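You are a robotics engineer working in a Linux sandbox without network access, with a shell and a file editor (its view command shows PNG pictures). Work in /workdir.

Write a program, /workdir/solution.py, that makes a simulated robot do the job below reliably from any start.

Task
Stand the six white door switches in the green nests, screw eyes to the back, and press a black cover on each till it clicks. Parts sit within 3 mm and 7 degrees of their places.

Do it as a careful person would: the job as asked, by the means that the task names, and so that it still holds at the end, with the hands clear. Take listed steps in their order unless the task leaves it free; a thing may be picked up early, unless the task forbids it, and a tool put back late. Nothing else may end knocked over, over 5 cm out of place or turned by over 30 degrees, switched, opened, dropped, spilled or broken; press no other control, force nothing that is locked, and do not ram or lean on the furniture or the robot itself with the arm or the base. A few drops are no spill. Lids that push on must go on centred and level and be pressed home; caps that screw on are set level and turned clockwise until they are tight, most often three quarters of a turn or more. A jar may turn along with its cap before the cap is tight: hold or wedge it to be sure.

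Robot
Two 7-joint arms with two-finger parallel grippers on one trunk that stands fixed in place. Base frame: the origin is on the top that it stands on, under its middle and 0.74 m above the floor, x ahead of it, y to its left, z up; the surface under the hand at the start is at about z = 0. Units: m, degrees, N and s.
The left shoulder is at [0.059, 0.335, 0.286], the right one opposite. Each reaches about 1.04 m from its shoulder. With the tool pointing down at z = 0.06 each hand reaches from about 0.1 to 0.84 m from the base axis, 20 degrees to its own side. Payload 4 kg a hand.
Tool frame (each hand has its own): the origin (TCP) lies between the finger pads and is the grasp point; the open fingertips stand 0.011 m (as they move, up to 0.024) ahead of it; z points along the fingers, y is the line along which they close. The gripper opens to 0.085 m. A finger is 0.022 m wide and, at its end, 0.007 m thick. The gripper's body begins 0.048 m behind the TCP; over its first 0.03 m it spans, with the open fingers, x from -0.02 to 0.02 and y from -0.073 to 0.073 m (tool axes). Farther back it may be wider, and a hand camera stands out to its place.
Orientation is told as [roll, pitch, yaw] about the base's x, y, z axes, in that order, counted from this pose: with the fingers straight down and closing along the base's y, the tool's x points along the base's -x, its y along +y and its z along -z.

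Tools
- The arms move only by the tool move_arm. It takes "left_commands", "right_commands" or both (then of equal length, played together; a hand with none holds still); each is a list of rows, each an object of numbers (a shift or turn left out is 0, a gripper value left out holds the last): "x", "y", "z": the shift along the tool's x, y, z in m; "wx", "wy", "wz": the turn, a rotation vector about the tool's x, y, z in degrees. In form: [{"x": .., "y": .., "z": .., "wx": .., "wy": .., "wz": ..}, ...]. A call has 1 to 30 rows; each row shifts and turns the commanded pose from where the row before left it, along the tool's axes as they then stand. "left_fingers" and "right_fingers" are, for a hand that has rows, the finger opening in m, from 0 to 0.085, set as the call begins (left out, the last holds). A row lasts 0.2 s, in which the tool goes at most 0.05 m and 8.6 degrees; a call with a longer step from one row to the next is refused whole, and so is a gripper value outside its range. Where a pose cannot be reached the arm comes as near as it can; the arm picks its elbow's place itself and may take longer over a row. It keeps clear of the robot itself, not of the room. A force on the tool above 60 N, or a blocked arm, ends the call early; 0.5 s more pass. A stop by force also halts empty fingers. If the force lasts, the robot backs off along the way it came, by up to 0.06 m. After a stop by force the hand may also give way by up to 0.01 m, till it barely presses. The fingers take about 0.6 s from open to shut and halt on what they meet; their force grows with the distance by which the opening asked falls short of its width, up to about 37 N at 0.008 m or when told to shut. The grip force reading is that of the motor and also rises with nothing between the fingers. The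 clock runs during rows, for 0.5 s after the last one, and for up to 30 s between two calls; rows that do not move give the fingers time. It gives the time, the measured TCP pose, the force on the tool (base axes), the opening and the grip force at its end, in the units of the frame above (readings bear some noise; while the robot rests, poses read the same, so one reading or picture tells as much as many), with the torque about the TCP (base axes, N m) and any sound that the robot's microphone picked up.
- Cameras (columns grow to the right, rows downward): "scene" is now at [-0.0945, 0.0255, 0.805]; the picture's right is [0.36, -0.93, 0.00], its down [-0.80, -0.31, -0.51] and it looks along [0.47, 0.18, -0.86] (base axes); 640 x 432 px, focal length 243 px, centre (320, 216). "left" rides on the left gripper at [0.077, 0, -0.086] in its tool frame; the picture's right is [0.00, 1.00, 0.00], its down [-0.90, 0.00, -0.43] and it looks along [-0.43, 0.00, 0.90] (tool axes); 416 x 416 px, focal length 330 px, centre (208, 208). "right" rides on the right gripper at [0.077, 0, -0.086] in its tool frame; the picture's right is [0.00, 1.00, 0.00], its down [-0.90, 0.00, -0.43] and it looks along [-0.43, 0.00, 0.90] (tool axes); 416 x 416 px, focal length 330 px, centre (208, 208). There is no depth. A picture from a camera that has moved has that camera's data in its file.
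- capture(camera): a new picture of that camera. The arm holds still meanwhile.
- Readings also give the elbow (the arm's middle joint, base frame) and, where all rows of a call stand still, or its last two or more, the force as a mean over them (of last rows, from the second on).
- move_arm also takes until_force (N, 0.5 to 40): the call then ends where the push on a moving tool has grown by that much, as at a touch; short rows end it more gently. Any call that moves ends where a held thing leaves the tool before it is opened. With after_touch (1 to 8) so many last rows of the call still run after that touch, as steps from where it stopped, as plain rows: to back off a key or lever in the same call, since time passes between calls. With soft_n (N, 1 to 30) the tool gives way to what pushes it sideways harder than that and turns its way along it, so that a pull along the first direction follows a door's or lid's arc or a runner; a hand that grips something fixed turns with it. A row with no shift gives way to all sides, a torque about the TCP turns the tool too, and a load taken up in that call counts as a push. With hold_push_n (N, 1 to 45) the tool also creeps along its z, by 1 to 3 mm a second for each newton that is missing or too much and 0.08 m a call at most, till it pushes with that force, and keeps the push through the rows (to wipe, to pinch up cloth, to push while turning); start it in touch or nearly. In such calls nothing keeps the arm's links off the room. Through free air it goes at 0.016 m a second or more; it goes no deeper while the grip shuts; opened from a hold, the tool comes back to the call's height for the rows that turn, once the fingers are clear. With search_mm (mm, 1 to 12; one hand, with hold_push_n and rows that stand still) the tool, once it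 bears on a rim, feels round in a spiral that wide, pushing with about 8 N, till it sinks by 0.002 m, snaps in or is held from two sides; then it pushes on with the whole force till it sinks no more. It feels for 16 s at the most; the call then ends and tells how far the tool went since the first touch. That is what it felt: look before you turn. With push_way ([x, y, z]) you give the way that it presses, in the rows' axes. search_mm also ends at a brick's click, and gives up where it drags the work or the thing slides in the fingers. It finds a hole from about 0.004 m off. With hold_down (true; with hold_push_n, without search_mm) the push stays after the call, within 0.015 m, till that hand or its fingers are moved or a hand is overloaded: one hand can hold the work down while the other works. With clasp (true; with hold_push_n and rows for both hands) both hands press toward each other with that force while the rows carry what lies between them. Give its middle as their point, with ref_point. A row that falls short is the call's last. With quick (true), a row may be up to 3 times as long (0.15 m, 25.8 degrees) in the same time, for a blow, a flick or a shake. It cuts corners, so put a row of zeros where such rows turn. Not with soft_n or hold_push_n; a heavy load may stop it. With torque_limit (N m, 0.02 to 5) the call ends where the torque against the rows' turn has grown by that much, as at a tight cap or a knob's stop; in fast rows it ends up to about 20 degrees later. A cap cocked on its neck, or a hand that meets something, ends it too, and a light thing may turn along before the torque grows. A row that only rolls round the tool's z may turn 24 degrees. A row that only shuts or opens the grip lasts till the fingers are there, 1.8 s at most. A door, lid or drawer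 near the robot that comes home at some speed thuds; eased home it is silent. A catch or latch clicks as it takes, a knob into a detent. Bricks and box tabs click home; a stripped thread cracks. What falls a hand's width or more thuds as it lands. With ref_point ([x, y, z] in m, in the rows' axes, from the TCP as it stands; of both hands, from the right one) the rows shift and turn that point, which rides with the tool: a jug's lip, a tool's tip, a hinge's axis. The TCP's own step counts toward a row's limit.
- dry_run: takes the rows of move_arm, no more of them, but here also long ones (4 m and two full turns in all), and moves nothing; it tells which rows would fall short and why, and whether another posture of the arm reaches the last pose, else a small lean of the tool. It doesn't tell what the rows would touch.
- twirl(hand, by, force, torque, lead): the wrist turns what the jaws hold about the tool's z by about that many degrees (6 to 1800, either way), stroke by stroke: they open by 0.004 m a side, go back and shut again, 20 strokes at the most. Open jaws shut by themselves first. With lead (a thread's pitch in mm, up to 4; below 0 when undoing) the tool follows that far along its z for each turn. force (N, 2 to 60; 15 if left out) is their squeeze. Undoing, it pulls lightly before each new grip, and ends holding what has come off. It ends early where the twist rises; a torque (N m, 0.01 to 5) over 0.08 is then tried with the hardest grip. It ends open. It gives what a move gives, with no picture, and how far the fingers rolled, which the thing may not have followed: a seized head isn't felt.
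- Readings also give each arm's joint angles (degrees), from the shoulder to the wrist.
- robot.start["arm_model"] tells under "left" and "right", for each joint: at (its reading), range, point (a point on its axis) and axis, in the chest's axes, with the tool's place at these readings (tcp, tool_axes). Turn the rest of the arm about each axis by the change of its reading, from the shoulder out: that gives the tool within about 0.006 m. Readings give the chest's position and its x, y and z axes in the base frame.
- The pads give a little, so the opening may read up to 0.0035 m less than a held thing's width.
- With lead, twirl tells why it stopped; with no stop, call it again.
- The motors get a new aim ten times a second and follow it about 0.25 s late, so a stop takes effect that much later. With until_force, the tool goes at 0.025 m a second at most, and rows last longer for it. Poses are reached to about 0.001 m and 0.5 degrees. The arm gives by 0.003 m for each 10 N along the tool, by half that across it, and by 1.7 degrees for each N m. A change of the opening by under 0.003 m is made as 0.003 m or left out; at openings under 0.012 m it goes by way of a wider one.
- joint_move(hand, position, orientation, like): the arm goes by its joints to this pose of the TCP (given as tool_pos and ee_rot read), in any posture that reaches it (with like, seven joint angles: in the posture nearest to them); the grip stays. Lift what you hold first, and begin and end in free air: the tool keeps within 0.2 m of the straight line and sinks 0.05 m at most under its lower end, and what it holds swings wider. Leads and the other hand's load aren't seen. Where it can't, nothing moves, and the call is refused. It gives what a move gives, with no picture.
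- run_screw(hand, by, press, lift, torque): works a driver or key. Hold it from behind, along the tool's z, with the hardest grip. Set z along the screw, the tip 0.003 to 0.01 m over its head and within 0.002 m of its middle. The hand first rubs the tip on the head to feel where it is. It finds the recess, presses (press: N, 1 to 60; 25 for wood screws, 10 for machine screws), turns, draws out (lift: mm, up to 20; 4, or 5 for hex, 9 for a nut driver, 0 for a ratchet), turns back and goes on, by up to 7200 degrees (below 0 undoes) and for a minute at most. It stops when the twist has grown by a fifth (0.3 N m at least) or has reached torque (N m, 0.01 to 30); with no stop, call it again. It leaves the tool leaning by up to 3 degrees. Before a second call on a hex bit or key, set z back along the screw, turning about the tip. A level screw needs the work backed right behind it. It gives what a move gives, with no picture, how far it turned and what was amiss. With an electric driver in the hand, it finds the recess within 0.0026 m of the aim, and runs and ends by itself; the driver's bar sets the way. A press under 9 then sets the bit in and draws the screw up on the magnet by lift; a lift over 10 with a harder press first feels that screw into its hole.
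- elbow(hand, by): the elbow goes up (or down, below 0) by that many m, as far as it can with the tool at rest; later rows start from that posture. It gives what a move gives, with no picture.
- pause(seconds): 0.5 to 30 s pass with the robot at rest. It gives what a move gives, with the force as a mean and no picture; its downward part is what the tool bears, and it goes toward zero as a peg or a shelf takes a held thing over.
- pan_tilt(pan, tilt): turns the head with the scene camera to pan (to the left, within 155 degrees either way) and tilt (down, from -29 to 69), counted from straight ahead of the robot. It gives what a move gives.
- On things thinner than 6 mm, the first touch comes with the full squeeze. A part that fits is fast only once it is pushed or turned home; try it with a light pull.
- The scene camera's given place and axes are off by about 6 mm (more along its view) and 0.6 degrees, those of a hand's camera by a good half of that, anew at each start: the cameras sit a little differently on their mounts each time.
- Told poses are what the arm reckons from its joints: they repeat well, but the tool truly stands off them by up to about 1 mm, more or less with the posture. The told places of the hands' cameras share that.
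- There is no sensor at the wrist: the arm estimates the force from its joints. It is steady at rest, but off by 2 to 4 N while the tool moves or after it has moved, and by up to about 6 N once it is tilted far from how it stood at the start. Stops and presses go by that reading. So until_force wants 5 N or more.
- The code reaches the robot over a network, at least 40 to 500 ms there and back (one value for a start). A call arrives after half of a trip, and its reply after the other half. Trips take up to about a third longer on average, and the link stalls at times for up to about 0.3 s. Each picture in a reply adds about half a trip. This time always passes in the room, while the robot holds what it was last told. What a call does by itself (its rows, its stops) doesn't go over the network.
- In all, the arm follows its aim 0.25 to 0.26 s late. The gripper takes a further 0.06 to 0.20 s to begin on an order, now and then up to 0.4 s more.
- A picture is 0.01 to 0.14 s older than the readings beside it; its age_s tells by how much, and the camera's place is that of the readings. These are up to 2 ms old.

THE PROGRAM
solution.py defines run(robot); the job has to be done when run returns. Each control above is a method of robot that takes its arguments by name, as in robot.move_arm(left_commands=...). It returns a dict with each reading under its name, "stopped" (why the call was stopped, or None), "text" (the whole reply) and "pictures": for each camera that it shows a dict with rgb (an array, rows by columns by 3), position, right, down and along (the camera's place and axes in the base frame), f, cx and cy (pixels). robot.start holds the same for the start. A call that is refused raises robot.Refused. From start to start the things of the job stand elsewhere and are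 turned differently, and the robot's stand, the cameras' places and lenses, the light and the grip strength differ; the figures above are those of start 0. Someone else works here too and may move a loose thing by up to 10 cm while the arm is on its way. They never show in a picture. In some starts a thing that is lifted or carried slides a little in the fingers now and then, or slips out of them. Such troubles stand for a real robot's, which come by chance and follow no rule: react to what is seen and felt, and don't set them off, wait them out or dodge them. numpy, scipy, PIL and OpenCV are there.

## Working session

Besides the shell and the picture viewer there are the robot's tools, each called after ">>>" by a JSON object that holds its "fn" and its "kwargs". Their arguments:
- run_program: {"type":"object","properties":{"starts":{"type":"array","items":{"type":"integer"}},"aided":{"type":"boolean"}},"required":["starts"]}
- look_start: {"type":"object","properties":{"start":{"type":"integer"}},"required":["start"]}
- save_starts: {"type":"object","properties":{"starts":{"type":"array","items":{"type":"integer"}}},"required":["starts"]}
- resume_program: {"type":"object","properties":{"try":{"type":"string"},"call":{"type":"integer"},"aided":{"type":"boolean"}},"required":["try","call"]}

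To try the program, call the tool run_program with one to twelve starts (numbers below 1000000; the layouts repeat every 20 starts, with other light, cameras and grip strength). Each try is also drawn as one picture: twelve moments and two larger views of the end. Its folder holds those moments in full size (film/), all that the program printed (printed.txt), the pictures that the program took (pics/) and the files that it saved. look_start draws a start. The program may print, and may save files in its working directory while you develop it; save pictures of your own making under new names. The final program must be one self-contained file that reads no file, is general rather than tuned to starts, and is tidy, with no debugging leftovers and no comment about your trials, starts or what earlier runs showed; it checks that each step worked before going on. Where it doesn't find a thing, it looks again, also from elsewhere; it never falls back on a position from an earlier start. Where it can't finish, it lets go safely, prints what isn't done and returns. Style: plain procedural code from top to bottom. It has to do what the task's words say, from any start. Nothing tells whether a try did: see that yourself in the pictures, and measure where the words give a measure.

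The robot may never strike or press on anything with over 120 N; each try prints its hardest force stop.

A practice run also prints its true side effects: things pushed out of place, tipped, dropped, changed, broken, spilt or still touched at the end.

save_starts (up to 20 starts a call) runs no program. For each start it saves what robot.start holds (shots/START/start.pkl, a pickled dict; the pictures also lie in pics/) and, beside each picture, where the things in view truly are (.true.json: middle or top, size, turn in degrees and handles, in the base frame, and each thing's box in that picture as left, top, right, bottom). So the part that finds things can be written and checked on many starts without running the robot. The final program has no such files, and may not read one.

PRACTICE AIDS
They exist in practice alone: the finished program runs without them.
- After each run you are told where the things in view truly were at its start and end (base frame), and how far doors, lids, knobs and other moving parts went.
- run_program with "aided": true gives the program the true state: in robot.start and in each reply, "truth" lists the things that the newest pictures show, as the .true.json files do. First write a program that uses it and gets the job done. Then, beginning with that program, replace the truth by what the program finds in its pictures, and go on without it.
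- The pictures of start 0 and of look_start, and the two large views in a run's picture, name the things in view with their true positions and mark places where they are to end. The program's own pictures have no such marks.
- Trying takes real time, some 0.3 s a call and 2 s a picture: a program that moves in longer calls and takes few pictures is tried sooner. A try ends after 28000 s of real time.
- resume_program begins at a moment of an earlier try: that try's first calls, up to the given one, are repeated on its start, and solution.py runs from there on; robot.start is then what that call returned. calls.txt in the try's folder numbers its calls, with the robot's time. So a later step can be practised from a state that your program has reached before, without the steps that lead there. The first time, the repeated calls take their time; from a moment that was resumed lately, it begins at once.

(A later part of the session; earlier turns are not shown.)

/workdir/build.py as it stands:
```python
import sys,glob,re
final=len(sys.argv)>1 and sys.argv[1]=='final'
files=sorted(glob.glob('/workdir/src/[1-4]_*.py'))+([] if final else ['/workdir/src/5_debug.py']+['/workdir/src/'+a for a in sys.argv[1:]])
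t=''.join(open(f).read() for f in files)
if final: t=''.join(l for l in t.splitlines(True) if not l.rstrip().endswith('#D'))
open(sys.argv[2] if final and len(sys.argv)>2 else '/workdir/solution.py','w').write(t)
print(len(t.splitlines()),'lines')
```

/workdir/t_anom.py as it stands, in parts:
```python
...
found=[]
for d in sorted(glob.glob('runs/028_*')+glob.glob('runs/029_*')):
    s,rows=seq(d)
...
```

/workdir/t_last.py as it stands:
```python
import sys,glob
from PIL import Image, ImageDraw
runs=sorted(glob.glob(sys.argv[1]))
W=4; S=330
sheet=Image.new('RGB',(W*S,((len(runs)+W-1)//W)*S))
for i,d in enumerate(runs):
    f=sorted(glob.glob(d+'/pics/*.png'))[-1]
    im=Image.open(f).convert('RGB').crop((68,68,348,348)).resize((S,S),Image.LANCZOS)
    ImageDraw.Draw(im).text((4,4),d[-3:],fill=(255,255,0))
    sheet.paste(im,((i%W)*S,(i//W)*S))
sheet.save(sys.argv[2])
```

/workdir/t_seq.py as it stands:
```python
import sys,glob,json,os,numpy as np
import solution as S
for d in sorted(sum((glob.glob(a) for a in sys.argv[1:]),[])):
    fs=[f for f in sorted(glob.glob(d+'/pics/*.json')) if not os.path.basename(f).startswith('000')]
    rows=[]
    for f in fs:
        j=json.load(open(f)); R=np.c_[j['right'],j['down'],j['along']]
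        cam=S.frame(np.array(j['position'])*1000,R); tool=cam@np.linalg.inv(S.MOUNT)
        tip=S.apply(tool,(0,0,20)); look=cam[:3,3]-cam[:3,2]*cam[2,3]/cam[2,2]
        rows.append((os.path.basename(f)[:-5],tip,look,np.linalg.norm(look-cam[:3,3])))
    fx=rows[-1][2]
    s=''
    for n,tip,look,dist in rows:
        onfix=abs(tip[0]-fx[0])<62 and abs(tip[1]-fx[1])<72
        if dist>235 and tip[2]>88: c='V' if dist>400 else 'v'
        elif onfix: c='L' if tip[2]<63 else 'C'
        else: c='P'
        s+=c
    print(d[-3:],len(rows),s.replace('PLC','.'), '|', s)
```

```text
truly, at the end (base frame, m): white door switch middle [0.239, 0.081, 0.024], turned 0.0 degrees; white door switch middle [0.312, 0.027, 0.024], turned 0.0 degrees; white door switch middle [0.238, 0.025, 0.024], turned 0.0 degrees; white door switch middle [0.312, 0.134, 0.024], turned 0.0 degrees; white door switch middle [0.312, 0.08, 0.024], turned 0.0 degrees; black switch cover middle [0.312, 0.08, 0.041], turned 0.0 degrees; black switch cover middle [0.238, 0.026, 0.041], turned 0.0 degrees; black switch cover middle [0.312, 0.027, 0.041], turned 0.0 degrees; black switch cover middle [0.239, 0.081, 0.041], turned 0.0 degrees; black switch cover middle [0.312, 0.134, 0.041], turned 0.0 degrees; black switch cover middle [0.239, 0.134, 0.041], turned 0.0 degrees; leaflet middle [0.487, -0.43, 0.133], turned -90.0 degrees; leaflet middle [0.416, 0.71, 0.133], turned -90.0 degrees; yellow slider middle [0.338, -0.29, 0.008], turned -100.0 degrees; white terminal base middle [0.283, -0.315, 0.014], turned -82.0 degrees; steel spring middle [0.283, -0.255, 0.007], turned -90.0 degrees
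truly, parts that move: fifth cover tip slides from 0 (shut) to 4 (open) mm: 0 at the start, 0 to 0 on the way, 0 at the end; first cover tip slides from 0 (shut) to 4 (open) mm: 0 at the start, 0 to 0 on the way, 0 at the end; second cover tip slides from 0 (shut) to 4 (open) mm: 0 at the start, 0 to 0 on the way, 0 at the end; sixth cover tip slides from 0 (shut) to 4 (open) mm: 0 at the start, 0 to 0 on the way, 0 at the end; fourth cover tip slides from 0 (shut) to 4 (open) mm: 0 at the start, 0 to 0 on the way, 0 at the end; third switch plunger slides from 0 (shut) to 8 (open) mm: 0 at the start, 0 to 0 on the way, 0 at the end; second switch plunger slides from 0 (shut) to 8 (open) mm: 0 at the start, 0 to 0 on the way, 0 at the end; first switch plunger slides from 0 (shut) to 8 (open) mm: 0 at the start, 0 to 0 on the way, 0 at the end
Every nest has its switch.
Every nest has its cover.

start 428: the program ran to its end; ended at 604 s after 348 calls; force stops 0; side effects: none; picture: runs/034_start428/film.png
truly, at the start (base frame, m): white door switch middle [0.242, 0.089, 0.008], turned 13.0 degrees; white door switch middle [0.242, 0.024, 0.008], turned 1.0 degrees; white door switch middle [0.322, 0.087, 0.008], turned -20.0 degrees; white door switch middle [0.322, 0.024, 0.008], turned -4.0 degrees; white door switch middle [0.402, 0.087, 0.008], turned -20.0 degrees; white door switch middle [0.402, 0.024, 0.008], turned 7.0 degrees; black switch cover middle [0.163, 0.272, 0.008], turned -24.0 degrees; black switch cover middle [0.484, 0.474, 0.008], turned -146.0 degrees; black switch cover middle [0.207, 0.216, 0.008], turned 9.0 degrees; black switch cover middle [0.378, 0.388, 0.008], turned -88.0 degrees; sixth switch plunger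 middle [0.406, 0.025, 0.031], slid to 0.0 (shut 0.0, open 0.008); fourth switch plunger middle [0.326, 0.024, 0.031], slid to 0.0 (shut 0.0, open 0.008); fifth switch plunger middle [0.405, 0.086, 0.031], slid to 0.0 (shut 0.0, open 0.008); third switch plunger middle [0.325, 0.086, 0.031], slid to 0.0 (shut 0.0, open 0.008); sixth cover tip middle [0.378, 0.402, 0.018], slid to 0.0 (shut 0.0, open 0.004); second cover tip middle [0.496, 0.482, 0.018], slid to 0.0 (shut 0.0, open 0.004)
truly, at the end (base frame, m): white door switch middle [0.288, 0.175, 0.024], turned 0.0 degrees; white door switch middle [0.363, 0.23, 0.024], turned 0.0 degrees; white door switch middle [0.363, 0.285, 0.024], turned 0.0 degrees; white door switch middle [0.362, 0.176, 0.024], turned 0.0 degrees; black switch cover middle [0.363, 0.285, 0.041], turned 0.0 degrees; black switch cover middle [0.363, 0.23, 0.041], turned 0.0 degrees; black switch cover middle [0.288, 0.175, 0.041], turned 0.0 degrees; black switch cover middle [0.289, 0.285, 0.041], turned 1.0 degrees; black switch cover middle [0.289, 0.23, 0.041], turned 0.0 degrees; black switch cover middle [0.362, 0.176, 0.041], turned 0.0 degrees; leaflet middle [0.537, -0.28, 0.133], turned -90.0 degrees; white terminal base middle [0.333, -0.165, 0.014], turned -82.0 degrees; black plunger middle [0.263, -0.183, 0.035], turned -90.0 degrees; yellow slider middle [0.388, -0.14, 0.008], turned -100.0 degrees; leaflet middle [0.467, 0.86, 0.133], turned -90.0 degrees; first cover tip middle [0.35, 0.285, 0.051], slid to 0.0 (shut 0.0, open 0.004)
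truly, parts that move: sixth switch plunger slides from 0 (shut) to 8 (open) mm: 0 at the start, 0 to 0 on the way, 0 at the end; fourth switch plunger slides from 0 (shut) to 8 (open) mm: 0 at the start, 0 to 0 on the way, 0 at the end; fifth switch plunger slides from 0 (shut) to 8 (open) mm: 0 at the start, 0 to 0 on the way, 0 at the end; third switch plunger slides from 0 (shut) to 8 (open) mm: 0 at the start, 0 to 0 on the way, 0 at the end; sixth cover tip slides from 0 (shut) to 4 (open) mm: 0 at the start, 0 to 0 on the way, 0 at the end; second cover tip slides from 0 (shut) to 4 (open) mm: 0 at the start, 0 to 0 on the way, 0 at the end; fifth cover tip slides from 0 (shut) to 4 (open) mm: 0 at the start, 0 to 0 on the way, 0 at the end; third cover tip slides from 0 (shut) to 4 (open) mm: 0 at the start, 0 to 0 on the way, 0 at the end
Every nest has its switch.
Every nest has its cover.

start 430: the program ran to its end; ended at 520 s after 299 calls; force stops 0; side effects: none; picture: runs/034_start430/film.png
truly, at the start (base frame, m): white door switch middle [0.192, -0.061, 0.008], turned 13.0 degrees; white door switch middle [0.192, -0.126, 0.008], turned 1.0 degrees; white door switch middle [0.272, -0.063, 0.008], turned -20.0 degrees; white door switch middle [0.272, -0.126, 0.008], turned -4.0 degrees; white door switch middle [0.352, -0.063, 0.008], turned -20.0 degrees; white door switch middle [0.352, -0.126, 0.008], turned 7.0 degrees; black switch cover middle [0.014, 0.16, 0.008], turned -26.0 degrees; black switch cover middle [0.152, 0.179, 0.008], turned -99.0 degrees; black switch cover middle [0.273, 0.303, 0.008], turned 5.0 degrees; black switch cover middle [0.422, 0.335, 0.008], turned -94.0 degrees; black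 switch cover middle [0.238, 0.225, 0.008], turned 115.0 degrees; black switch cover middle [0.106, 0.08, 0.008], turned -55.0 degrees; fifth switch plunger middle [0.355, -0.064, 0.031], slid to 0.0 (shut 0.0, open 0.008); leaflet middle [0.54, 0.068, 0.133], turned -100.0 degrees; third switch plunger middle [0.275, -0.064, 0.031], slid to 0.0 (shut 0.0, open 0.008); sixth switch plunger middle [0.356, -0.125, 0.031], slid to 0.0 (shut 0.0, open 0.008)
truly, at the end (base frame, m): white door switch middle [0.239, 0.08, 0.024], turned 0.0 degrees; white door switch middle [0.239, 0.133, 0.024], turned -3.0 degrees; white door switch middle [0.313, 0.133, 0.024], turned 0.0 degrees; white door switch middle [0.313, 0.08, 0.024], turned 0.0 degrees; white door switch middle [0.312, 0.026, 0.024], turned 0.0 degrees; black switch cover middle [0.239, 0.08, 0.041], turned 0.0 degrees; black switch cover middle [0.239, 0.133, 0.041], turned -2.0 degrees; black switch cover middle [0.313, 0.08, 0.041], turned 0.0 degrees; black switch cover middle [0.313, 0.133, 0.041], turned 0.0 degrees; black switch cover middle [0.312, 0.026, 0.041], turned 0.0 degrees; black switch cover middle [0.238, 0.027, 0.041], turned 0.0 degrees; leaflet middle [0.487, -0.43, 0.133], turned -90.0 degrees; leaflet middle [0.417, 0.71, 0.133], turned -90.0 degrees; yellow slider middle [0.338, -0.29, 0.008], turned -100.0 degrees; white terminal base middle [0.283, -0.315, 0.014], turned -82.0 degrees; steel spring middle [0.283, -0.255, 0.007], turned -90.0 degrees
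truly, parts that move: fifth switch plunger slides from 0 (shut) to 8 (open) mm: 0 at the start, 0 to 0 on the way, 0 at the end; third switch plunger slides from 0 (shut) to 8 (open) mm: 0 at the start, 0 to 0 on the way, 0 at the end; sixth switch plunger slides from 0 (shut) to 8 (open) mm: 0 at the start, 0 to 0 on the way, 0 at the end; fourth cover tip slides from 0 (shut) to 4 (open) mm: 0 at the start, 0 to 0 on the way, 0 at the end; third cover tip slides from 0 (shut) to 4 (open) mm: 0 at the start, 0 to 0 on the way, 0 at the end; second cover tip slides from 0 (shut) to 4 (open) mm: 0 at the start, 0 to 0 on the way, 0 at the end; fifth cover tip slides from 0 (shut) to 4 (open) mm: 0 at the start, 0 to 0 on the way, 0 at the end; sixth cover tip slides from 0 (shut) to 4 (open) mm: 0 at the start, 0 to 0 on the way, 0 at the end
Every nest has its switch.
Every nest has its cover.

start 432: the program ran to its end; ended at 568 s after 297 calls; force stops 0; side effects: none; picture: runs/034_start432/film.png
truly, at the start (base frame, m): white door switch middle [0.192, -0.061, 0.008], turned 13.0 degrees; white door switch middle [0.192, -0.126, 0.008], turned 1.0 degrees; white door switch middle [0.272, -0.063, 0.008], turned -20.0 degrees; white door switch middle [0.272, -0.126, 0.008], turned -4.0 degrees; white door switch middle [0.352, -0.063, 0.008], turned -20.0 degrees; white door switch middle [0.352, -0.126, 0.008], turned 7.0 degrees; black switch cover middle [0.086, 0.202, 0.008], turned 8.0 degrees; black switch cover middle [0.345, 0.343, 0.008], turned 38.0 degrees; black switch cover middle [0.204, 0.303, 0.008], turned 0.0 degrees; black switch cover middle [0.475, 0.308, 0.008], turned -56.0 degrees; black switch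 cover middle [0.127, 0.124, 0.008], turned 61.0 degrees; black switch cover middle [0.308, 0.195, 0.008], turned 105.0 degrees; fourth cover tip middle [0.467, 0.319, 0.018], slid to 0.0 (shut 0.0, open 0.004); second cover tip middle [0.334, 0.334, 0.018], slid to 0.0 (shut 0.0, open 0.004); leaflet middle [0.508, 0.044, 0.133], turned -87.0 degrees; fifth switch plunger middle [0.355, -0.064, 0.031], slid to 0.0 (shut 0.0, open 0.008)
truly, at the end (base frame, m): white door switch middle [0.239, 0.081, 0.024], turned 0.0 degrees; white door switch middle [0.238, 0.135, 0.024], turned 0.0 degrees; white door switch middle [0.313, 0.133, 0.024], turned -1.0 degrees; white door switch middle [0.239, 0.026, 0.024], turned 0.0 degrees; white door switch middle [0.313, 0.08, 0.024], turned 0.0 degrees; white door switch middle [0.313, 0.026, 0.024], turned 1.0 degrees; black switch cover middle [0.239, 0.081, 0.041], turned 0.0 degrees; black switch cover middle [0.313, 0.08, 0.041], turned 0.0 degrees; black switch cover middle [0.313, 0.026, 0.041], turned 0.0 degrees; black switch cover middle [0.313, 0.134, 0.041], turned 0.0 degrees; black switch cover middle [0.239, 0.026, 0.041], turned 0.0 degrees; black switch cover middle [0.238, 0.135, 0.041], turned 0.0 degrees; leaflet middle [0.487, -0.43, 0.133], turned -90.0 degrees; leaflet middle [0.416, 0.71, 0.133], turned -90.0 degrees; yellow slider middle [0.338, -0.29, 0.008], turned -100.0 degrees; white terminal base middle [0.283, -0.315, 0.014], turned -82.0 degrees
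truly, parts that move: fourth cover tip slides from 0 (shut) to 4 (open) mm: 0 at the start, 0 to 0 on the way, 0 at the end; second cover tip slides from 0 (shut) to 4 (open) mm: 0 at the start, 0 to 0 on the way, 0 at the end; fifth switch plunger slides from 0 (shut) to 8 (open) mm: 0 at the start, 0 to 0 on the way, 0 at the end; sixth switch plunger slides from 0 (shut) to 8 (open) mm: 0 at the start, 0 to 0 on the way, 0 at the end; sixth cover tip slides from 0 (shut) to 4 (open) mm: 0 at the start, 0 to 0 on the way, 0 at the end; third cover tip slides from 0 (shut) to 4 (open) mm: 0 at the start, 0 to 0 on the way, 0 at the end; fifth cover tip slides from 0 (shut) to 4 (open) mm: 0 at the start, 0 to 0 on the way, 0 at the end; first cover tip slides from 0 (shut) to 4 (open) mm: 0 at the start, 0 to 0 on the way, 0 at the end
Every nest has its switch.
Every nest has its cover.

start 434: the program ran to its end; ended at 580 s after 382 calls; force stops 0; side effects: none; picture: runs/034_start434/film.png
truly, at the start (base frame, m): white door switch middle [0.242, -0.061, 0.008], turned 13.0 degrees; white door switch middle [0.242, -0.126, 0.008], turned 1.0 degrees; white door switch middle [0.322, -0.063, 0.008], turned -20.0 degrees; white door switch middle [0.322, -0.126, 0.008], turned -4.0 degrees; white door switch middle [0.402, -0.063, 0.008], turned -20.0 degrees; white door switch middle [0.402, -0.126, 0.008], turned 7.0 degrees; black switch cover middle [0.318, 0.254, 0.008], turned 121.0 degrees; black switch cover middle [0.185, 0.182, 0.008], turned -37.0 degrees; black switch cover middle [0.418, 0.181, 0.008], turned -65.0 degrees; black switch cover middle [0.404, 0.339, 0.008], turned 103.0 degrees; black switch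 cover middle [0.424, 0.107, 0.008], turned -91.0 degrees; black switch cover middle [0.188, 0.034, 0.008], turned -71.0 degrees; fifth switch plunger middle [0.405, -0.064, 0.031], slid to 0.0 (shut 0.0, open 0.008); sixth switch plunger middle [0.406, -0.125, 0.031], slid to 0.0 (shut 0.0, open 0.008); leaflet middle [0.568, 0.111, 0.133], turned -94.0 degrees; fourth cover tip middle [0.407, 0.325, 0.018], slid to 0.0 (shut 0.0, open 0.004)
truly, at the end (base frame, m): white door switch middle [0.289, 0.08, 0.024], turned 0.0 degrees; white door switch middle [0.289, 0.026, 0.024], turned 0.0 degrees; white door switch middle [0.362, 0.025, 0.024], turned -1.0 degrees; white door switch middle [0.289, 0.135, 0.024], turned 1.0 degrees; white door switch middle [0.363, 0.134, 0.024], turned 0.0 degrees; black switch cover middle [0.289, 0.135, 0.041], turned 1.0 degrees; black switch cover middle [0.363, 0.079, 0.041], turned 0.0 degrees; black switch cover middle [0.289, 0.08, 0.041], turned 0.0 degrees; black switch cover middle [0.363, 0.134, 0.041], turned 0.0 degrees; black switch cover middle [0.289, 0.026, 0.041], turned 0.0 degrees; black switch cover middle [0.362, 0.025, 0.041], turned -1.0 degrees; leaflet middle [0.537, -0.43, 0.133], turned -90.0 degrees; leaflet middle [0.467, 0.71, 0.133], turned -90.0 degrees; yellow slider middle [0.388, -0.29, 0.008], turned -100.0 degrees; white terminal base middle [0.333, -0.315, 0.014], turned -82.0 degrees; black plunger middle [0.263, -0.333, 0.035], turned -90.0 degrees
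truly, parts that move: fifth switch plunger slides from 0 (shut) to 8 (open) mm: 0 at the start, 0 to 0 on the way, 0 at the end; sixth switch plunger slides from 0 (shut) to 8 (open) mm: 0 at the start, 0 to 0 on the way, 0 at the end; fourth cover tip slides from 0 (shut) to 4 (open) mm: 0 at the start, 0 to 0 on the way, 0 at the end; third cover tip slides from 0 (shut) to 4 (open) mm: 0 at the start, 0 to 0 on the way, 0 at the end; first cover tip slides from 0 (shut) to 4 (open) mm: 0 at the start, 0 to 0 on the way, 0 at the end; fifth cover tip slides from 0 (shut) to 4 (open) mm: 0 at the start, 0 to 0 on the way, 0 at the end; second cover tip slides from 0 (shut) to 4 (open) mm: 0 at the start, 0 to 0 on the way, 0 at the end; sixth cover tip slides from 0 (shut) to 4 (open) mm: 0 at the start, 0 to 0 on the way, 0 at the end
Every nest has its switch.
Every nest has its cover.

start 436: the program ran to its end; ended at 427 s after 302 calls; force stops 0; side effects: none; picture: runs/034_start436/film.png
truly, at the start (base frame, m): white door switch middle [0.242, -0.061, 0.008], turned 13.0 degrees; white door switch middle [0.242, -0.126, 0.008], turned 1.0 degrees; white door switch middle [0.322, -0.063, 0.008], turned -20.0 degrees; white door switch middle [0.322, -0.126, 0.008], turned -4.0 degrees; white door switch middle [0.402, -0.063, 0.008], turned -20.0 degrees; white door switch middle [0.402, -0.126, 0.008], turned 7.0 degrees; black switch cover middle [0.087, 0.096, 0.008], turned -26.0 degrees; black switch cover middle [0.309, 0.291, 0.008], turned 25.0 degrees; black switch cover middle [0.174, 0.129, 0.008], turned 89.0 degrees; black switch cover middle [0.357, 0.345, 0.008], turned 177.0 degrees; black switch cover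 middle [0.359, 0.238, 0.008], turned 168.0 degrees; black switch cover middle [0.137, 0.217, 0.008], turned -163.0 degrees; fifth switch plunger middle [0.405, -0.064, 0.031], slid to 0.0 (shut 0.0, open 0.008); sixth switch plunger middle [0.406, -0.125, 0.031], slid to 0.0 (shut 0.0, open 0.008); leaflet middle [0.595, 0.054, 0.133], turned -83.0 degrees; fourth cover tip middle [0.37, 0.345, 0.018], slid to 0.0 (shut 0.0, open 0.004)
truly, at the end (base frame, m): white door switch middle [0.288, 0.134, 0.024], turned 0.0 degrees; white door switch middle [0.362, 0.026, 0.024], turned 0.0 degrees; white door switch middle [0.288, 0.081, 0.024], turned 0.0 degrees; white door switch middle [0.362, 0.08, 0.024], turned 0.0 degrees; black switch cover middle [0.289, 0.027, 0.041], turned 0.0 degrees; black switch cover middle [0.362, 0.08, 0.041], turned 0.0 degrees; black switch cover middle [0.288, 0.081, 0.041], turned 0.0 degrees; black switch cover middle [0.362, 0.135, 0.041], turned 0.0 degrees; black switch cover middle [0.362, 0.026, 0.041], turned 0.0 degrees; black switch cover middle [0.288, 0.134, 0.041], turned 0.0 degrees; leaflet middle [0.537, -0.43, 0.133], turned -90.0 degrees; leaflet middle [0.466, 0.71, 0.133], turned -90.0 degrees; yellow slider middle [0.388, -0.29, 0.008], turned -100.0 degrees; white terminal base middle [0.333, -0.315, 0.014], turned -82.0 degrees; black plunger middle [0.263, -0.333, 0.035], turned -90.0 degrees; steel spring middle [0.333, -0.255, 0.007], turned -90.0 degrees
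truly, parts that move: fifth switch plunger slides from 0 (shut) to 8 (open) mm: 0 at the start, 0 to 0 on the way, 0 at the end; sixth switch plunger slides from 0 (shut) to 8 (open) mm: 0 at the start, 0 to 0 on the way, 0 at the end; fourth cover tip slides from 0 (shut) to 4 (open) mm: 0 at the start, 0 to 0 on the way, 0 at the end; fifth cover tip slides from 0 (shut) to 4 (open) mm: 0 at the start, 0 to 0 on the way, 0 at the end; third cover tip slides from 0 (shut) to 4 (open) mm: 0 at the start, 0 to 0 on the way, 0 at the end; sixth cover tip slides from 0 (shut) to 4 (open) mm: 0 at the start, 0 to 0 on the way, 0 at the end; first cover tip slides from 0 (shut) to 4 (open) mm: 0 at the start, 0 to 0 on the way, 0 at the end; second switch plunger slides from 0 (shut) to 8 (open) mm: 0 at the start, 0 to 0 on the way, 0 at the end
Every nest has its switch.
Every nest has its cover.

start 437: the program ran to its end; ended at 499 s after 349 calls; force stops 0; side effects: none; picture: runs/034_start437/film.png
truly, at the start (base frame, m): white door switch middle [0.192, -0.011, 0.008], turned 13.0 degrees; white door switch middle [0.192, -0.076, 0.008], turned 1.0 degrees; white door switch middle [0.272, -0.013, 0.008], turned -20.0 degrees; white door switch middle [0.272, -0.076, 0.008], turned -4.0 degrees; white door switch middle [0.352, -0.013, 0.008], turned -20.0 degrees; white door switch middle [0.352, -0.076, 0.008], turned 7.0 degrees; black switch cover middle [0.159, 0.356, 0.008], turned -66.0 degrees; black switch cover middle [0.216, 0.261, 0.008], turned 136.0 degrees; black switch cover middle [0.129, 0.13, 0.008], turned -154.0 degrees; black switch cover middle [0.098, 0.206, 0.008], turned -7.0 degrees; black switch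 cover middle [0.321, 0.277, 0.008], turned -15.0 degrees; black switch cover middle [0.37, 0.413, 0.008], turned -131.0 degrees; leaflet middle [0.493, 0.073, 0.133], turned -90.0 degrees; fifth switch plunger middle [0.355, -0.014, 0.031], slid to 0.0 (shut 0.0, open 0.008); leaflet middle [0.417, 0.76, 0.133], turned -90.0 degrees; third switch plunger middle [0.275, -0.014, 0.031], slid to 0.0 (shut 0.0, open 0.008)
truly, at the end (base frame, m): black switch cover middle [0.238, 0.076, 0.041], turned 0.0 degrees; black switch cover middle [0.313, 0.076, 0.041], turned 0.0 degrees; black switch cover middle [0.238, 0.129, 0.041], turned 0.0 degrees; black switch cover middle [0.239, 0.184, 0.041], turned 0.0 degrees; black switch cover middle [0.313, 0.13, 0.041], turned 0.0 degrees; black switch cover middle [0.313, 0.184, 0.041], turned 0.0 degrees; leaflet middle [0.487, -0.38, 0.133], turned -90.0 degrees; leaflet middle [0.417, 0.76, 0.133], turned -90.0 degrees; yellow slider middle [0.338, -0.24, 0.008], turned -100.0 degrees; white terminal base middle [0.283, -0.265, 0.014], turned -82.0 degrees; black plunger middle [0.213, -0.283, 0.035], turned -90.0 degrees; steel spring middle [0.283, -0.205, 0.007], turned -90.0 degrees; grey returnable box middle [0.164, 0.754, 0.02], turned -90.0 degrees; long divider middle [0.053, 0.652, 0.019], turned -90.0 degrees
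truly, parts that move: fifth switch plunger slides from 0 (shut) to 8 (open) mm: 0 at the start, 0 to 0 on the way, 0 at the end; third switch plunger slides from 0 (shut) to 8 (open) mm: 0 at the start, 0 to 0 on the way, 0 at the end; sixth cover tip slides from 0 (shut) to 4 (open) mm: 0 at the start, 0 to 0 on the way, 0 at the end; first cover tip slides from 0 (shut) to 4 (open) mm: 0 at the start, 0 to 0 on the way, 0 at the end; fifth cover tip slides from 0 (shut) to 4 (open) mm: 0 at the start, 0 to 0 on the way, 0 at the end; third cover tip slides from 0 (shut) to 4 (open) mm: 0 at the start, 0 to 0 on the way, 0 at the end; second cover tip slides from 0 (shut) to 4 (open) mm: 0 at the start, 0 to 0 on the way, 0 at the end; fourth cover tip slides from 0 (shut) to 4 (open) mm: 0 at the start, 0 to 0 on the way, 0 at the end
Every nest has its switch.
Every nest has its cover.

start 438: the program ran to its end; ended at 461 s after 320 calls; force stops 0; side effects: none; picture: runs/034_start438/film.png
truly, at the start (base frame, m): white door switch middle [0.242, -0.011, 0.008], turned 13.0 degrees; white door switch middle [0.242, -0.076, 0.008], turned 1.0 degrees; white door switch middle [0.322, -0.013, 0.008], turned -20.0 degrees; white door switch middle [0.322, -0.076, 0.008], turned -4.0 degrees; white door switch middle [0.402, -0.013, 0.008], turned -20.0 degrees; white door switch middle [0.402, -0.076, 0.008], turned 7.0 degrees; black switch cover middle [0.173, 0.243, 0.008], turned -61.0 degrees; black switch cover middle [0.186, 0.056, 0.008], turned -35.0 degrees; black switch cover middle [0.157, 0.313, 0.008], turned -44.0 degrees; black switch cover middle [0.429, 0.391, 0.008], turned -19.0 degrees; black switch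 cover middle [0.213, 0.405, 0.008], turned 73.0 degrees; black switch cover middle [0.363, 0.331, 0.008], turned 172.0 degrees; fourth cover tip middle [0.416, 0.396, 0.018], slid to 0.0 (shut 0.0, open 0.004); fifth switch plunger middle [0.405, -0.014, 0.031], slid to 0.0 (shut 0.0, open 0.008); third switch plunger middle [0.325, -0.014, 0.031], slid to 0.0 (shut 0.0, open 0.008); sixth switch plunger middle [0.406, -0.075, 0.031], slid to 0.0 (shut 0.0, open 0.008)
truly, at the end (base frame, m): white door switch middle [0.288, 0.077, 0.024], turned 1.0 degrees; white door switch middle [0.289, 0.131, 0.024], turned 0.0 degrees; white door switch middle [0.363, 0.184, 0.024], turned 0.0 degrees; white door switch middle [0.363, 0.131, 0.024], turned 0.0 degrees; white door switch middle [0.363, 0.076, 0.024], turned 0.0 degrees; black switch cover middle [0.288, 0.184, 0.041], turned 0.0 degrees; black switch cover middle [0.288, 0.077, 0.041], turned 1.0 degrees; black switch cover middle [0.289, 0.131, 0.041], turned 0.0 degrees; black switch cover middle [0.363, 0.184, 0.041], turned 0.0 degrees; black switch cover middle [0.363, 0.131, 0.041], turned 0.0 degrees; black switch cover middle [0.363, 0.076, 0.041], turned 0.0 degrees; leaflet middle [0.537, -0.38, 0.133], turned -90.0 degrees; leaflet middle [0.466, 0.76, 0.133], turned -90.0 degrees; yellow slider middle [0.388, -0.24, 0.008], turned -100.0 degrees; white terminal base middle [0.333, -0.265, 0.014], turned -82.0 degrees; black plunger middle [0.263, -0.283, 0.035], turned -90.0 degrees
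truly, parts that move: fourth cover tip slides from 0 (shut) to 4 (open) mm: 0 at the start, 0 to 0 on the way, 0 at the end; fifth switch plunger slides from 0 (shut) to 8 (open) mm: 0 at the start, 0 to 7.5 on the way, 0 at the end; third switch plunger slides from 0 (shut) to 8 (open) mm: 0 at the start, 0 to 0 on the way, 0 at the end; sixth switch plunger slides from 0 (shut) to 8 (open) mm: 0 at the start, 0 to 0 on the way, 0 at the end; sixth cover tip slides from 0 (shut) to 4 (open) mm: 0 at the start, 0 to 0 on the way, 0 at the end; fifth cover tip slides from 0 (shut) to 4 (open) mm: 0 at the start, 0 to 0 on the way, 0 at the end; second cover tip slides from 0 (shut) to 4 (open) mm: 0 at the start, 0 to 0 on the way, 0 at the end; first cover tip slides from 0 (shut) to 4 (open) mm: 0 at the start, 0 to 0 on the way, 0 at the end
Every nest has its switch.
Every nest has its cover.

start 439: the program ran to its end; ended at 552 s after 329 calls; force stops 0; side effects: none; picture: runs/034_start439/film.png
truly, at the start (base frame, m): white door switch middle [0.242, -0.011, 0.008], turned 13.0 degrees; white door switch middle [0.242, -0.076, 0.008], turned 1.0 degrees; white door switch middle [0.322, -0.013, 0.008], turned -20.0 degrees; white door switch middle [0.322, -0.076, 0.008], turned -4.0 degrees; white door switch middle [0.402, -0.013, 0.008], turned -20.0 degrees; white door switch middle [0.402, -0.076, 0.008], turned 7.0 degrees; black switch cover middle [0.431, 0.25, 0.008], turned -156.0 degrees; black switch cover middle [0.351, 0.309, 0.008], turned 1.0 degrees; black switch cover middle [0.239, 0.246, 0.008], turned -20.0 degrees; black switch cover middle [0.357, 0.396, 0.008], turned 17.0 degrees; black switch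 cover middle [0.109, 0.226, 0.008], turned -103.0 degrees; black switch cover middle [0.521, 0.372, 0.008], turned 92.0 degrees; fifth switch plunger middle [0.405, -0.014, 0.031], slid to 0.0 (shut 0.0, open 0.008); third switch plunger middle [0.325, -0.014, 0.031], slid to 0.0 (shut 0.0, open 0.008); fourth cover tip middle [0.344, 0.392, 0.018], slid to 0.0 (shut 0.0, open 0.004); sixth switch plunger middle [0.406, -0.075, 0.031], slid to 0.0 (shut 0.0, open 0.008)
truly, at the end (base frame, m): white door switch middle [0.288, 0.077, 0.024], turned 0.0 degrees; white door switch middle [0.289, 0.131, 0.024], turned 0.0 degrees; white door switch middle [0.362, 0.076, 0.024], turned 0.0 degrees; white door switch middle [0.289, 0.183, 0.024], turned 0.0 degrees; white door switch middle [0.363, 0.185, 0.024], turned 0.0 degrees; black switch cover middle [0.289, 0.183, 0.041], turned 0.0 degrees; black switch cover middle [0.362, 0.076, 0.041], turned 0.0 degrees; black switch cover middle [0.289, 0.131, 0.041], turned 0.0 degrees; black switch cover middle [0.363, 0.129, 0.041], turned -3.0 degrees; black switch cover middle [0.288, 0.077, 0.041], turned 0.0 degrees; black switch cover middle [0.363, 0.185, 0.041], turned 0.0 degrees; leaflet middle [0.537, -0.38, 0.133], turned -90.0 degrees; leaflet middle [0.467, 0.76, 0.133], turned -90.0 degrees; red push seal middle [0.234, 0.592, 0.018], turned -90.0 degrees; yellow slider middle [0.388, -0.24, 0.008], turned -100.0 degrees; white terminal base middle [0.333, -0.265, 0.014], turned -82.0 degrees
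truly, parts that move: fifth switch plunger slides from 0 (shut) to 8 (open) mm: 0 at the start, 0 to 0 on the way, 0 at the end; third switch plunger slides from 0 (shut) to 8 (open) mm: 0 at the start, 0 to 6.4 on the way, 0 at the end; fourth cover tip slides from 0 (shut) to 4 (open) mm: 0 at the start, 0 to 0 on the way, 0 at the end; sixth switch plunger slides from 0 (shut) to 8 (open) mm: 0 at the start, 0 to 6 on the way, 0 at the end; sixth cover tip slides from 0 (shut) to 4 (open) mm: 0 at the start, 0 to 0 on the way, 0 at the end; first cover tip slides from 0 (shut) to 4 (open) mm: 0 at the start, 0 to 0 on the way, 0 at the end; second cover tip slides from 0 (shut) to 4 (open) mm: 0 at the start, 0 to 0 on the way, 0 at the end; third cover tip slides from 0 (shut) to 4 (open) mm: 0 at the start, 0 to 0 on the way, 0 at the end
Every nest has its switch.
Every nest has its cover.
```

```bash
cd /workdir; python3 t_seq.py 'runs/034_*' | cut -d'|' -f1; python3 t_last.py 'runs/034_*' /tmp/last034.png; sed -i "s#glob.glob('runs/028_\*')+glob.glob('runs/029_\*')#glob.glob(os.environ['R'])#" t_anom.py; R='runs/034_*' python3 t_anom.py 'PL*vv|PL*v+V' 5 /tmp/a4.png 250; md5sum solution.py runs/034_start439/solution.py runs/028_start300/solution.py
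```

```text
420 52 VVVVVVVV....VVV......Pv.Pv.v 
422 53 VVVVVVVVVVV........PLLC..PvPv.v 
425 53 VVVVVVVV...PLLCvvv...PCC..Pv.vv.v 
427 51 VVVVVVVV.....VVV....PLLC.Pv.v 
428 54 VVVVVVVVVVV..........PvPvPCCPv.v 
430 49 VVVVVVVV.....VVV...PLLC...v 
432 48 VVVVVVVV.....VVV.......v 
434 56 VVVVVVVVVVVPLLC........PvVPv..Pv.v 
436 49 VVVVVVVV.....VVV..PLLC....v 
437 53 VVVVVVVV.vvv..........PvvPv.v 
438 51 VVVVVVVV.PLLC..VVVPLLC.PLLC.....v 
439 55 VVVVVVVV..PLLC.VVVPLLCPLLC....PLLCPvv.v 
3
69cdd891935473e4f9e6dbdaa3c415b3  solution.py
69cdd891935473e4f9e6dbdaa3c415b3  runs/034_start439/solution.py
69cdd891935473e4f9e6dbdaa3c415b3  runs/028_start300/solution.py
```

View /tmp/last034.png

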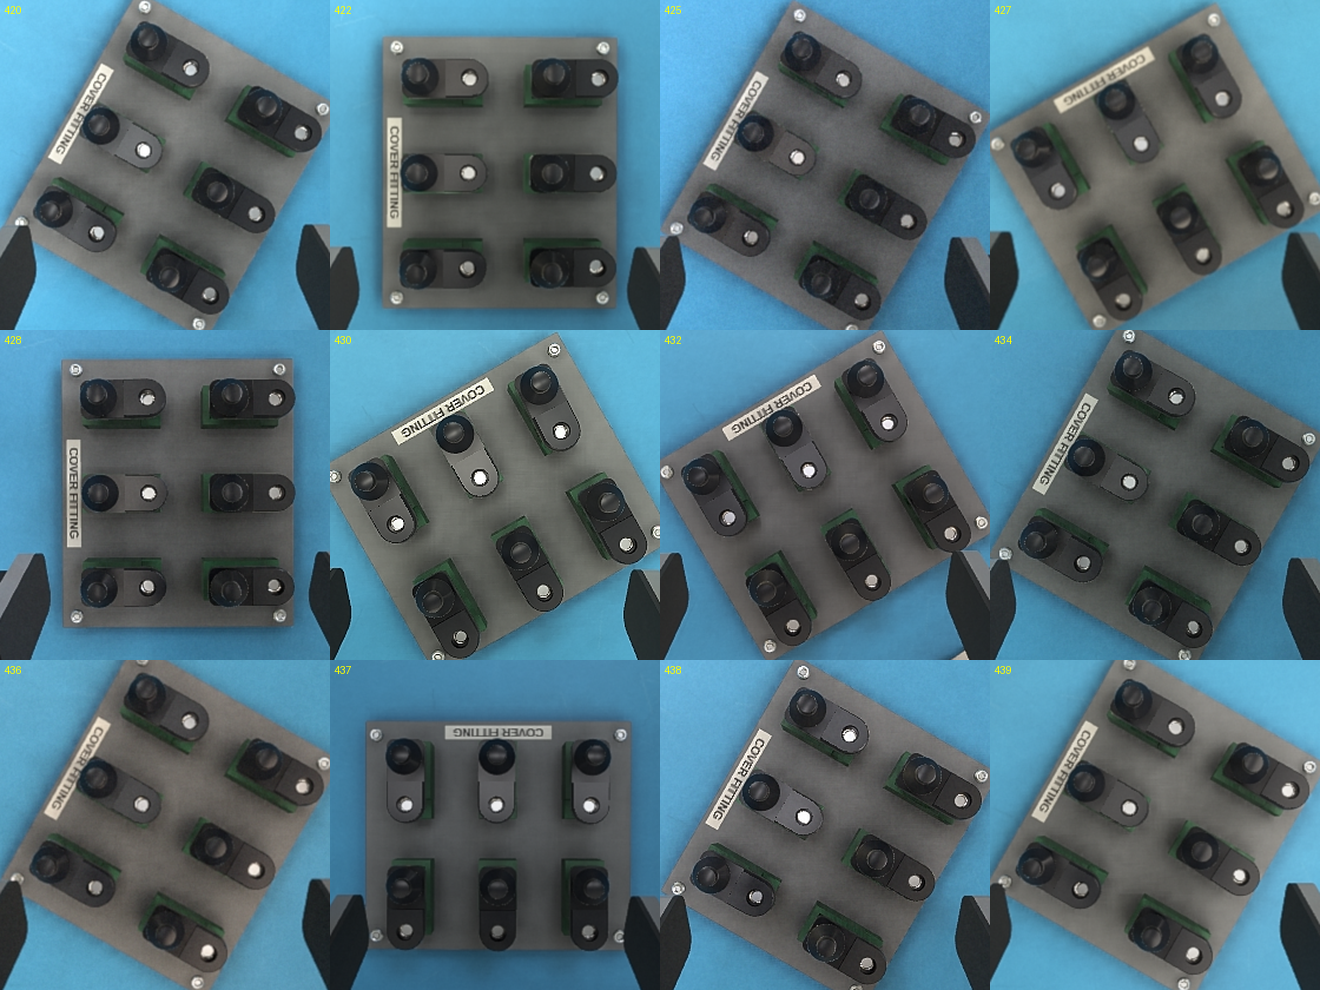

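View /tmp/a4.png

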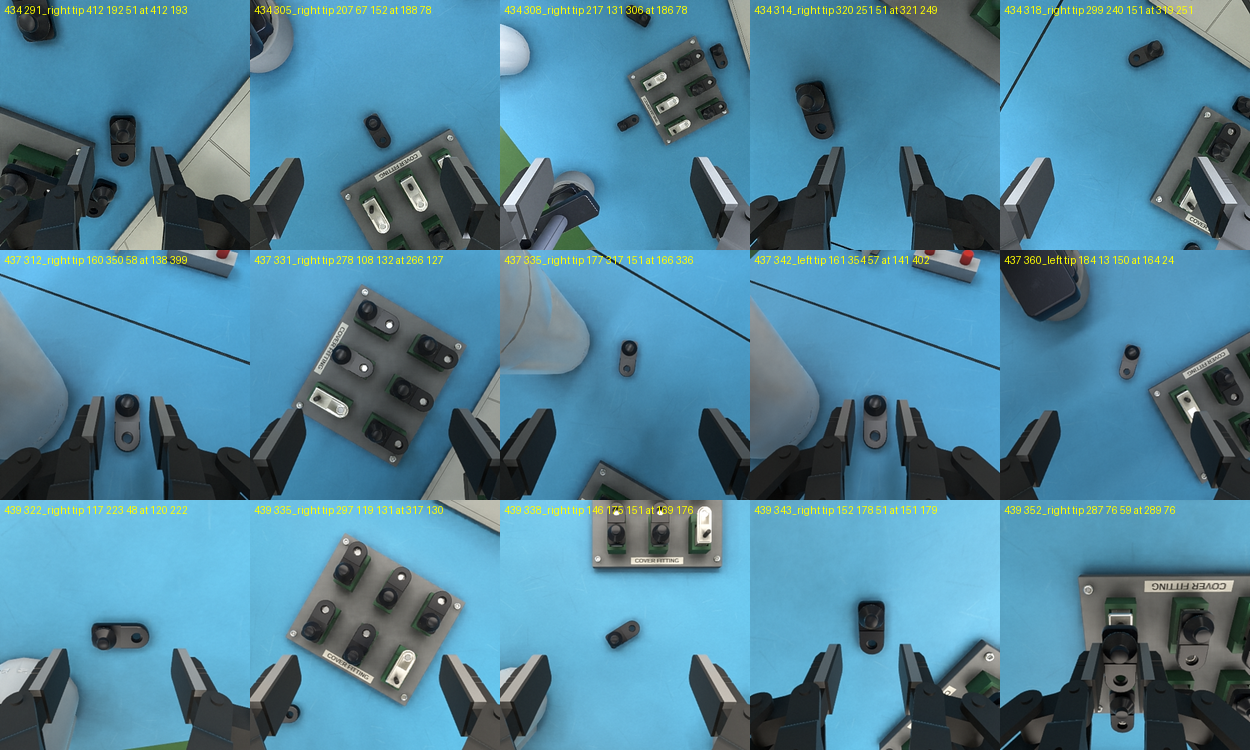

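```bash
cd /workdir; for d in runs/034_start437 runs/029_start317 runs/024_start217 runs/026_start237; do echo $d; awk '{print $1, $2, $4}' $d/calls.txt | awk '{a[NR]=$0; if($3=="capture") c[++n]=NR} END{for(i=c[n-8];i<=c[n-7];i++) printf "%s; ", a[i]; print ""}'; done; ls runs/034_start437/film; python3 - <<'E'
import re
E
```

```text
runs/034_start437
275 395.8 capture; 276 397.1 move_arm; 277 398.7 move_arm; 278 399.9 move_arm; 279 401.1 move_arm; 280 401.4 dry_run; 281 401.5 dry_run; 282 401.7 dry_run; 283 401.8 dry_run; 284 402.0 dry_run; 285 402.1 dry_run; 286 402.2 dry_run; 287 403.3 move_arm; 288 406.3 move_arm; 289 407.3 move_arm; 290 408.5 move_arm; 291 408.7 dry_run; 292 411.1 move_arm; 293 412.7 move_arm; 294 412.8 capture; 
runs/029_start317
270 447.8 capture; 271 449.4 move_arm; 272 451.2 move_arm; 273 452.3 move_arm; 274 453.6 move_arm; 275 454.1 dry_run; 276 454.3 dry_run; 277 454.6 dry_run; 278 455.0 dry_run; 279 455.4 dry_run; 280 455.8 dry_run; 281 456.1 dry_run; 282 457.3 move_arm; 283 460.6 move_arm; 284 461.7 move_arm; 285 463.0 move_arm; 286 463.4 dry_run; 287 466.0 move_arm; 288 467.6 move_arm; 289 467.8 capture; 
runs/024_start217
278 442.4 capture; 279 443.7 move_arm; 280 445.3 move_arm; 281 446.6 move_arm; 282 447.8 move_arm; 283 448.0 dry_run; 284 448.2 dry_run; 285 448.4 dry_run; 286 448.5 dry_run; 287 448.7 dry_run; 288 448.9 dry_run; 289 449.0 dry_run; 290 450.0 move_arm; 291 453.0 move_arm; 292 454.1 move_arm; 293 455.4 move_arm; 294 455.6 dry_run; 295 458.1 move_arm; 296 459.5 move_arm; 297 459.6 capture; 
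runs/026_start237
269 460.4 capture; 270 461.8 move_arm; 271 463.5 move_arm; 272 464.8 move_arm; 273 466.2 move_arm; 274 467.5 move_arm; 275 468.8 move_arm; 276 469.1 dry_run; 277 471.6 move_arm; 278 472.9 move_arm; 279 473.1 capture; 
00_0s.png
01_24s.png
02_64s.png
03_85s.png
04_111s.png
05_139s.png
06_173s.png
07_221s.png
08_285s.png
09_335s.png
10_417s.png
11_499s.png
```

```bash
cd /workdir; python3 build.py
```

```text
1584 lines
```

>>> {"fn": "run_program", "kwargs": {"starts": [437,317], "aided": true}}

```text
start 437: the program ran to its end; ended at 499 s after 347 calls; force stops 0; side effects: none; picture: runs/035_start437/film.png
truly, at the start (base frame, m): white door switch middle [0.192, -0.011, 0.008], turned 13.0 degrees; white door switch middle [0.192, -0.076, 0.008], turned 1.0 degrees; white door switch middle [0.272, -0.013, 0.008], turned -20.0 degrees; white door switch middle [0.272, -0.076, 0.008], turned -4.0 degrees; white door switch middle [0.352, -0.013, 0.008], turned -20.0 degrees; white door switch middle [0.352, -0.076, 0.008], turned 7.0 degrees; black switch cover middle [0.159, 0.356, 0.008], turned -66.0 degrees; black switch cover middle [0.216, 0.261, 0.008], turned 136.0 degrees; black switch cover middle [0.129, 0.13, 0.008], turned -154.0 degrees; black switch cover middle [0.098, 0.206, 0.008], turned -7.0 degrees; black switch cover middle [0.321, 0.277, 0.008], turned -15.0 degrees; black switch cover middle [0.37, 0.413, 0.008], turned -131.0 degrees; leaflet middle [0.493, 0.073, 0.133], turned -90.0 degrees; fifth switch plunger middle [0.355, -0.014, 0.031], slid to 0.0 (shut 0.0, open 0.008); leaflet middle [0.417, 0.76, 0.133], turned -90.0 degrees; third switch plunger middle [0.275, -0.014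, 0.031], slid to 0.0 (shut 0.0, open 0.008)
truly, at the end (base frame, m): white door switch middle [0.238, 0.075, 0.024], turned -1.0 degrees; white door switch middle [0.312, 0.13, 0.024], turned 0.0 degrees; white door switch middle [0.313, 0.184, 0.024], turned 0.0 degrees; black switch cover middle [0.238, 0.075, 0.041], turned 0.0 degrees; black switch cover middle [0.313, 0.075, 0.041], turned 0.0 degrees; black switch cover middle [0.238, 0.129, 0.041], turned 0.0 degrees; black switch cover middle [0.239, 0.184, 0.041], turned 0.0 degrees; black switch cover middle [0.312, 0.13, 0.041], turned 0.0 degrees; black switch cover middle [0.313, 0.184, 0.041], turned -1.0 degrees; leaflet middle [0.487, -0.38, 0.133], turned -90.0 degrees; leaflet middle [0.417, 0.76, 0.133], turned -90.0 degrees; yellow slider middle [0.338, -0.24, 0.008], turned -100.0 degrees; white terminal base middle [0.283, -0.265, 0.014], turned -82.0 degrees; black plunger middle [0.213, -0.283, 0.035], turned -90.0 degrees; steel spring middle [0.283, -0.205, 0.007], turned -90.0 degrees; grey returnable box middle [0.164, 0.754, 0.02], turned -90.0 degrees
truly, parts that move: fifth switch plunger slides from 0 (shut) to 8 (open) mm: 0 at the start, 0 to 0 on the way, 0 at the end; third switch plunger slides from 0 (shut) to 8 (open) mm: 0 at the start, 0 to 0 on the way, 0 at the end; sixth cover tip slides from 0 (shut) to 4 (open) mm: 0 at the start, 0 to 0 on the way, 0 at the end; first cover tip slides from 0 (shut) to 4 (open) mm: 0 at the start, 0 to 0 on the way, 0 at the end; fifth cover tip slides from 0 (shut) to 4 (open) mm: 0 at the start, 0 to 0 on the way, 0 at the end; third cover tip slides from 0 (shut) to 4 (open) mm: 0 at the start, 0 to 0 on the way, 0 at the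 end; second cover tip slides from 0 (shut) to 4 (open) mm: 0 at the start, 0 to 0 on the way, 0 at the end; fourth cover tip slides from 0 (shut) to 4 (open) mm: 0 at the start, 0 to 0 on the way, 0 at the end
Every nest has its switch.
Every nest has its cover.

start 317: the program ran to its end; ended at 565 s after 351 calls; force stops 0; side effects: none; picture: runs/035_start317/film.png
truly, at the start (base frame, m): white door switch middle [0.192, -0.011, 0.008], turned 13.0 degrees; white door switch middle [0.192, -0.076, 0.008], turned 1.0 degrees; white door switch middle [0.272, -0.013, 0.008], turned -20.0 degrees; white door switch middle [0.272, -0.076, 0.008], turned -4.0 degrees; white door switch middle [0.352, -0.013, 0.008], turned -20.0 degrees; white door switch middle [0.352, -0.076, 0.008], turned 7.0 degrees; black switch cover middle [0.159, 0.356, 0.008], turned -66.0 degrees; black switch cover middle [0.216, 0.261, 0.008], turned 136.0 degrees; black switch cover middle [0.129, 0.13, 0.008], turned -154.0 degrees; black switch cover middle [0.098, 0.206, 0.008], turned -7.0 degrees; black switch cover middle [0.321, 0.277, 0.008], turned -15.0 degrees; black switch cover middle [0.37, 0.413, 0.008], turned -131.0 degrees; leaflet middle [0.417, 0.76, 0.133], turned -90.0 degrees; leaflet middle [0.493, 0.073, 0.133], turned -90.0 degrees; sixth cover tip middle [0.379, 0.424, 0.018], slid to 0.0 (shut 0.0, open 0.004); fifth switch plunger middle [0.355, -0.014, 0.031], slid to 0.0 (shut 0.0, open 0.008)
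truly, at the end (base frame, m): black switch cover middle [0.239, 0.076, 0.041], turned 0.0 degrees; black switch cover middle [0.313, 0.076, 0.041], turned 0.0 degrees; black switch cover middle [0.239, 0.129, 0.041], turned -1.0 degrees; black switch cover middle [0.239, 0.184, 0.041], turned 0.0 degrees; black switch cover middle [0.312, 0.13, 0.041], turned -1.0 degrees; black switch cover middle [0.313, 0.185, 0.041], turned 0.0 degrees; leaflet middle [0.487, -0.38, 0.133], turned -90.0 degrees; leaflet middle [0.417, 0.76, 0.133], turned -90.0 degrees; yellow slider middle [0.338, -0.24, 0.008], turned -100.0 degrees; white terminal base middle [0.283, -0.265, 0.014], turned -82.0 degrees; black plunger middle [0.213, -0.283, 0.035], turned -90.0 degrees; steel spring middle [0.283, -0.205, 0.007], turned -90.0 degrees; grey returnable box middle [0.164, 0.754, 0.02], turned -90.0 degrees; long divider middle [0.053, 0.652, 0.019], turned -90.0 degrees
truly, parts that move: sixth cover tip slides from 0 (shut) to 4 (open) mm: 0 at the start, 0 to 0 on the way, 0 at the end; fifth switch plunger slides from 0 (shut) to 8 (open) mm: 0 at the start, 0 to 0 on the way, 0 at the end; fifth cover tip slides from 0 (shut) to 4 (open) mm: 0 at the start, 0 to 0 on the way, 0 at the end; third switch plunger slides from 0 (shut) to 8 (open) mm: 0 at the start, 0 to 0 on the way, 0 at the end; second cover tip slides from 0 (shut) to 4 (open) mm: 0 at the start, 0 to 0 on the way, 0 at the end; third cover tip slides from 0 (shut) to 4 (open) mm: 0 at the start, 0 to 0 on the way, 0 at the end; fourth cover tip slides from 0 (shut) to 4 (open) mm: 0 at the start, 0 to 0 on the way, 0 at the end; first switch plunger slides from 0 (shut) to 8 (open) mm: 0 at the start,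 0 to 0 on the way, 0 at the end
Every nest has its switch.
Every nest has its cover.
```

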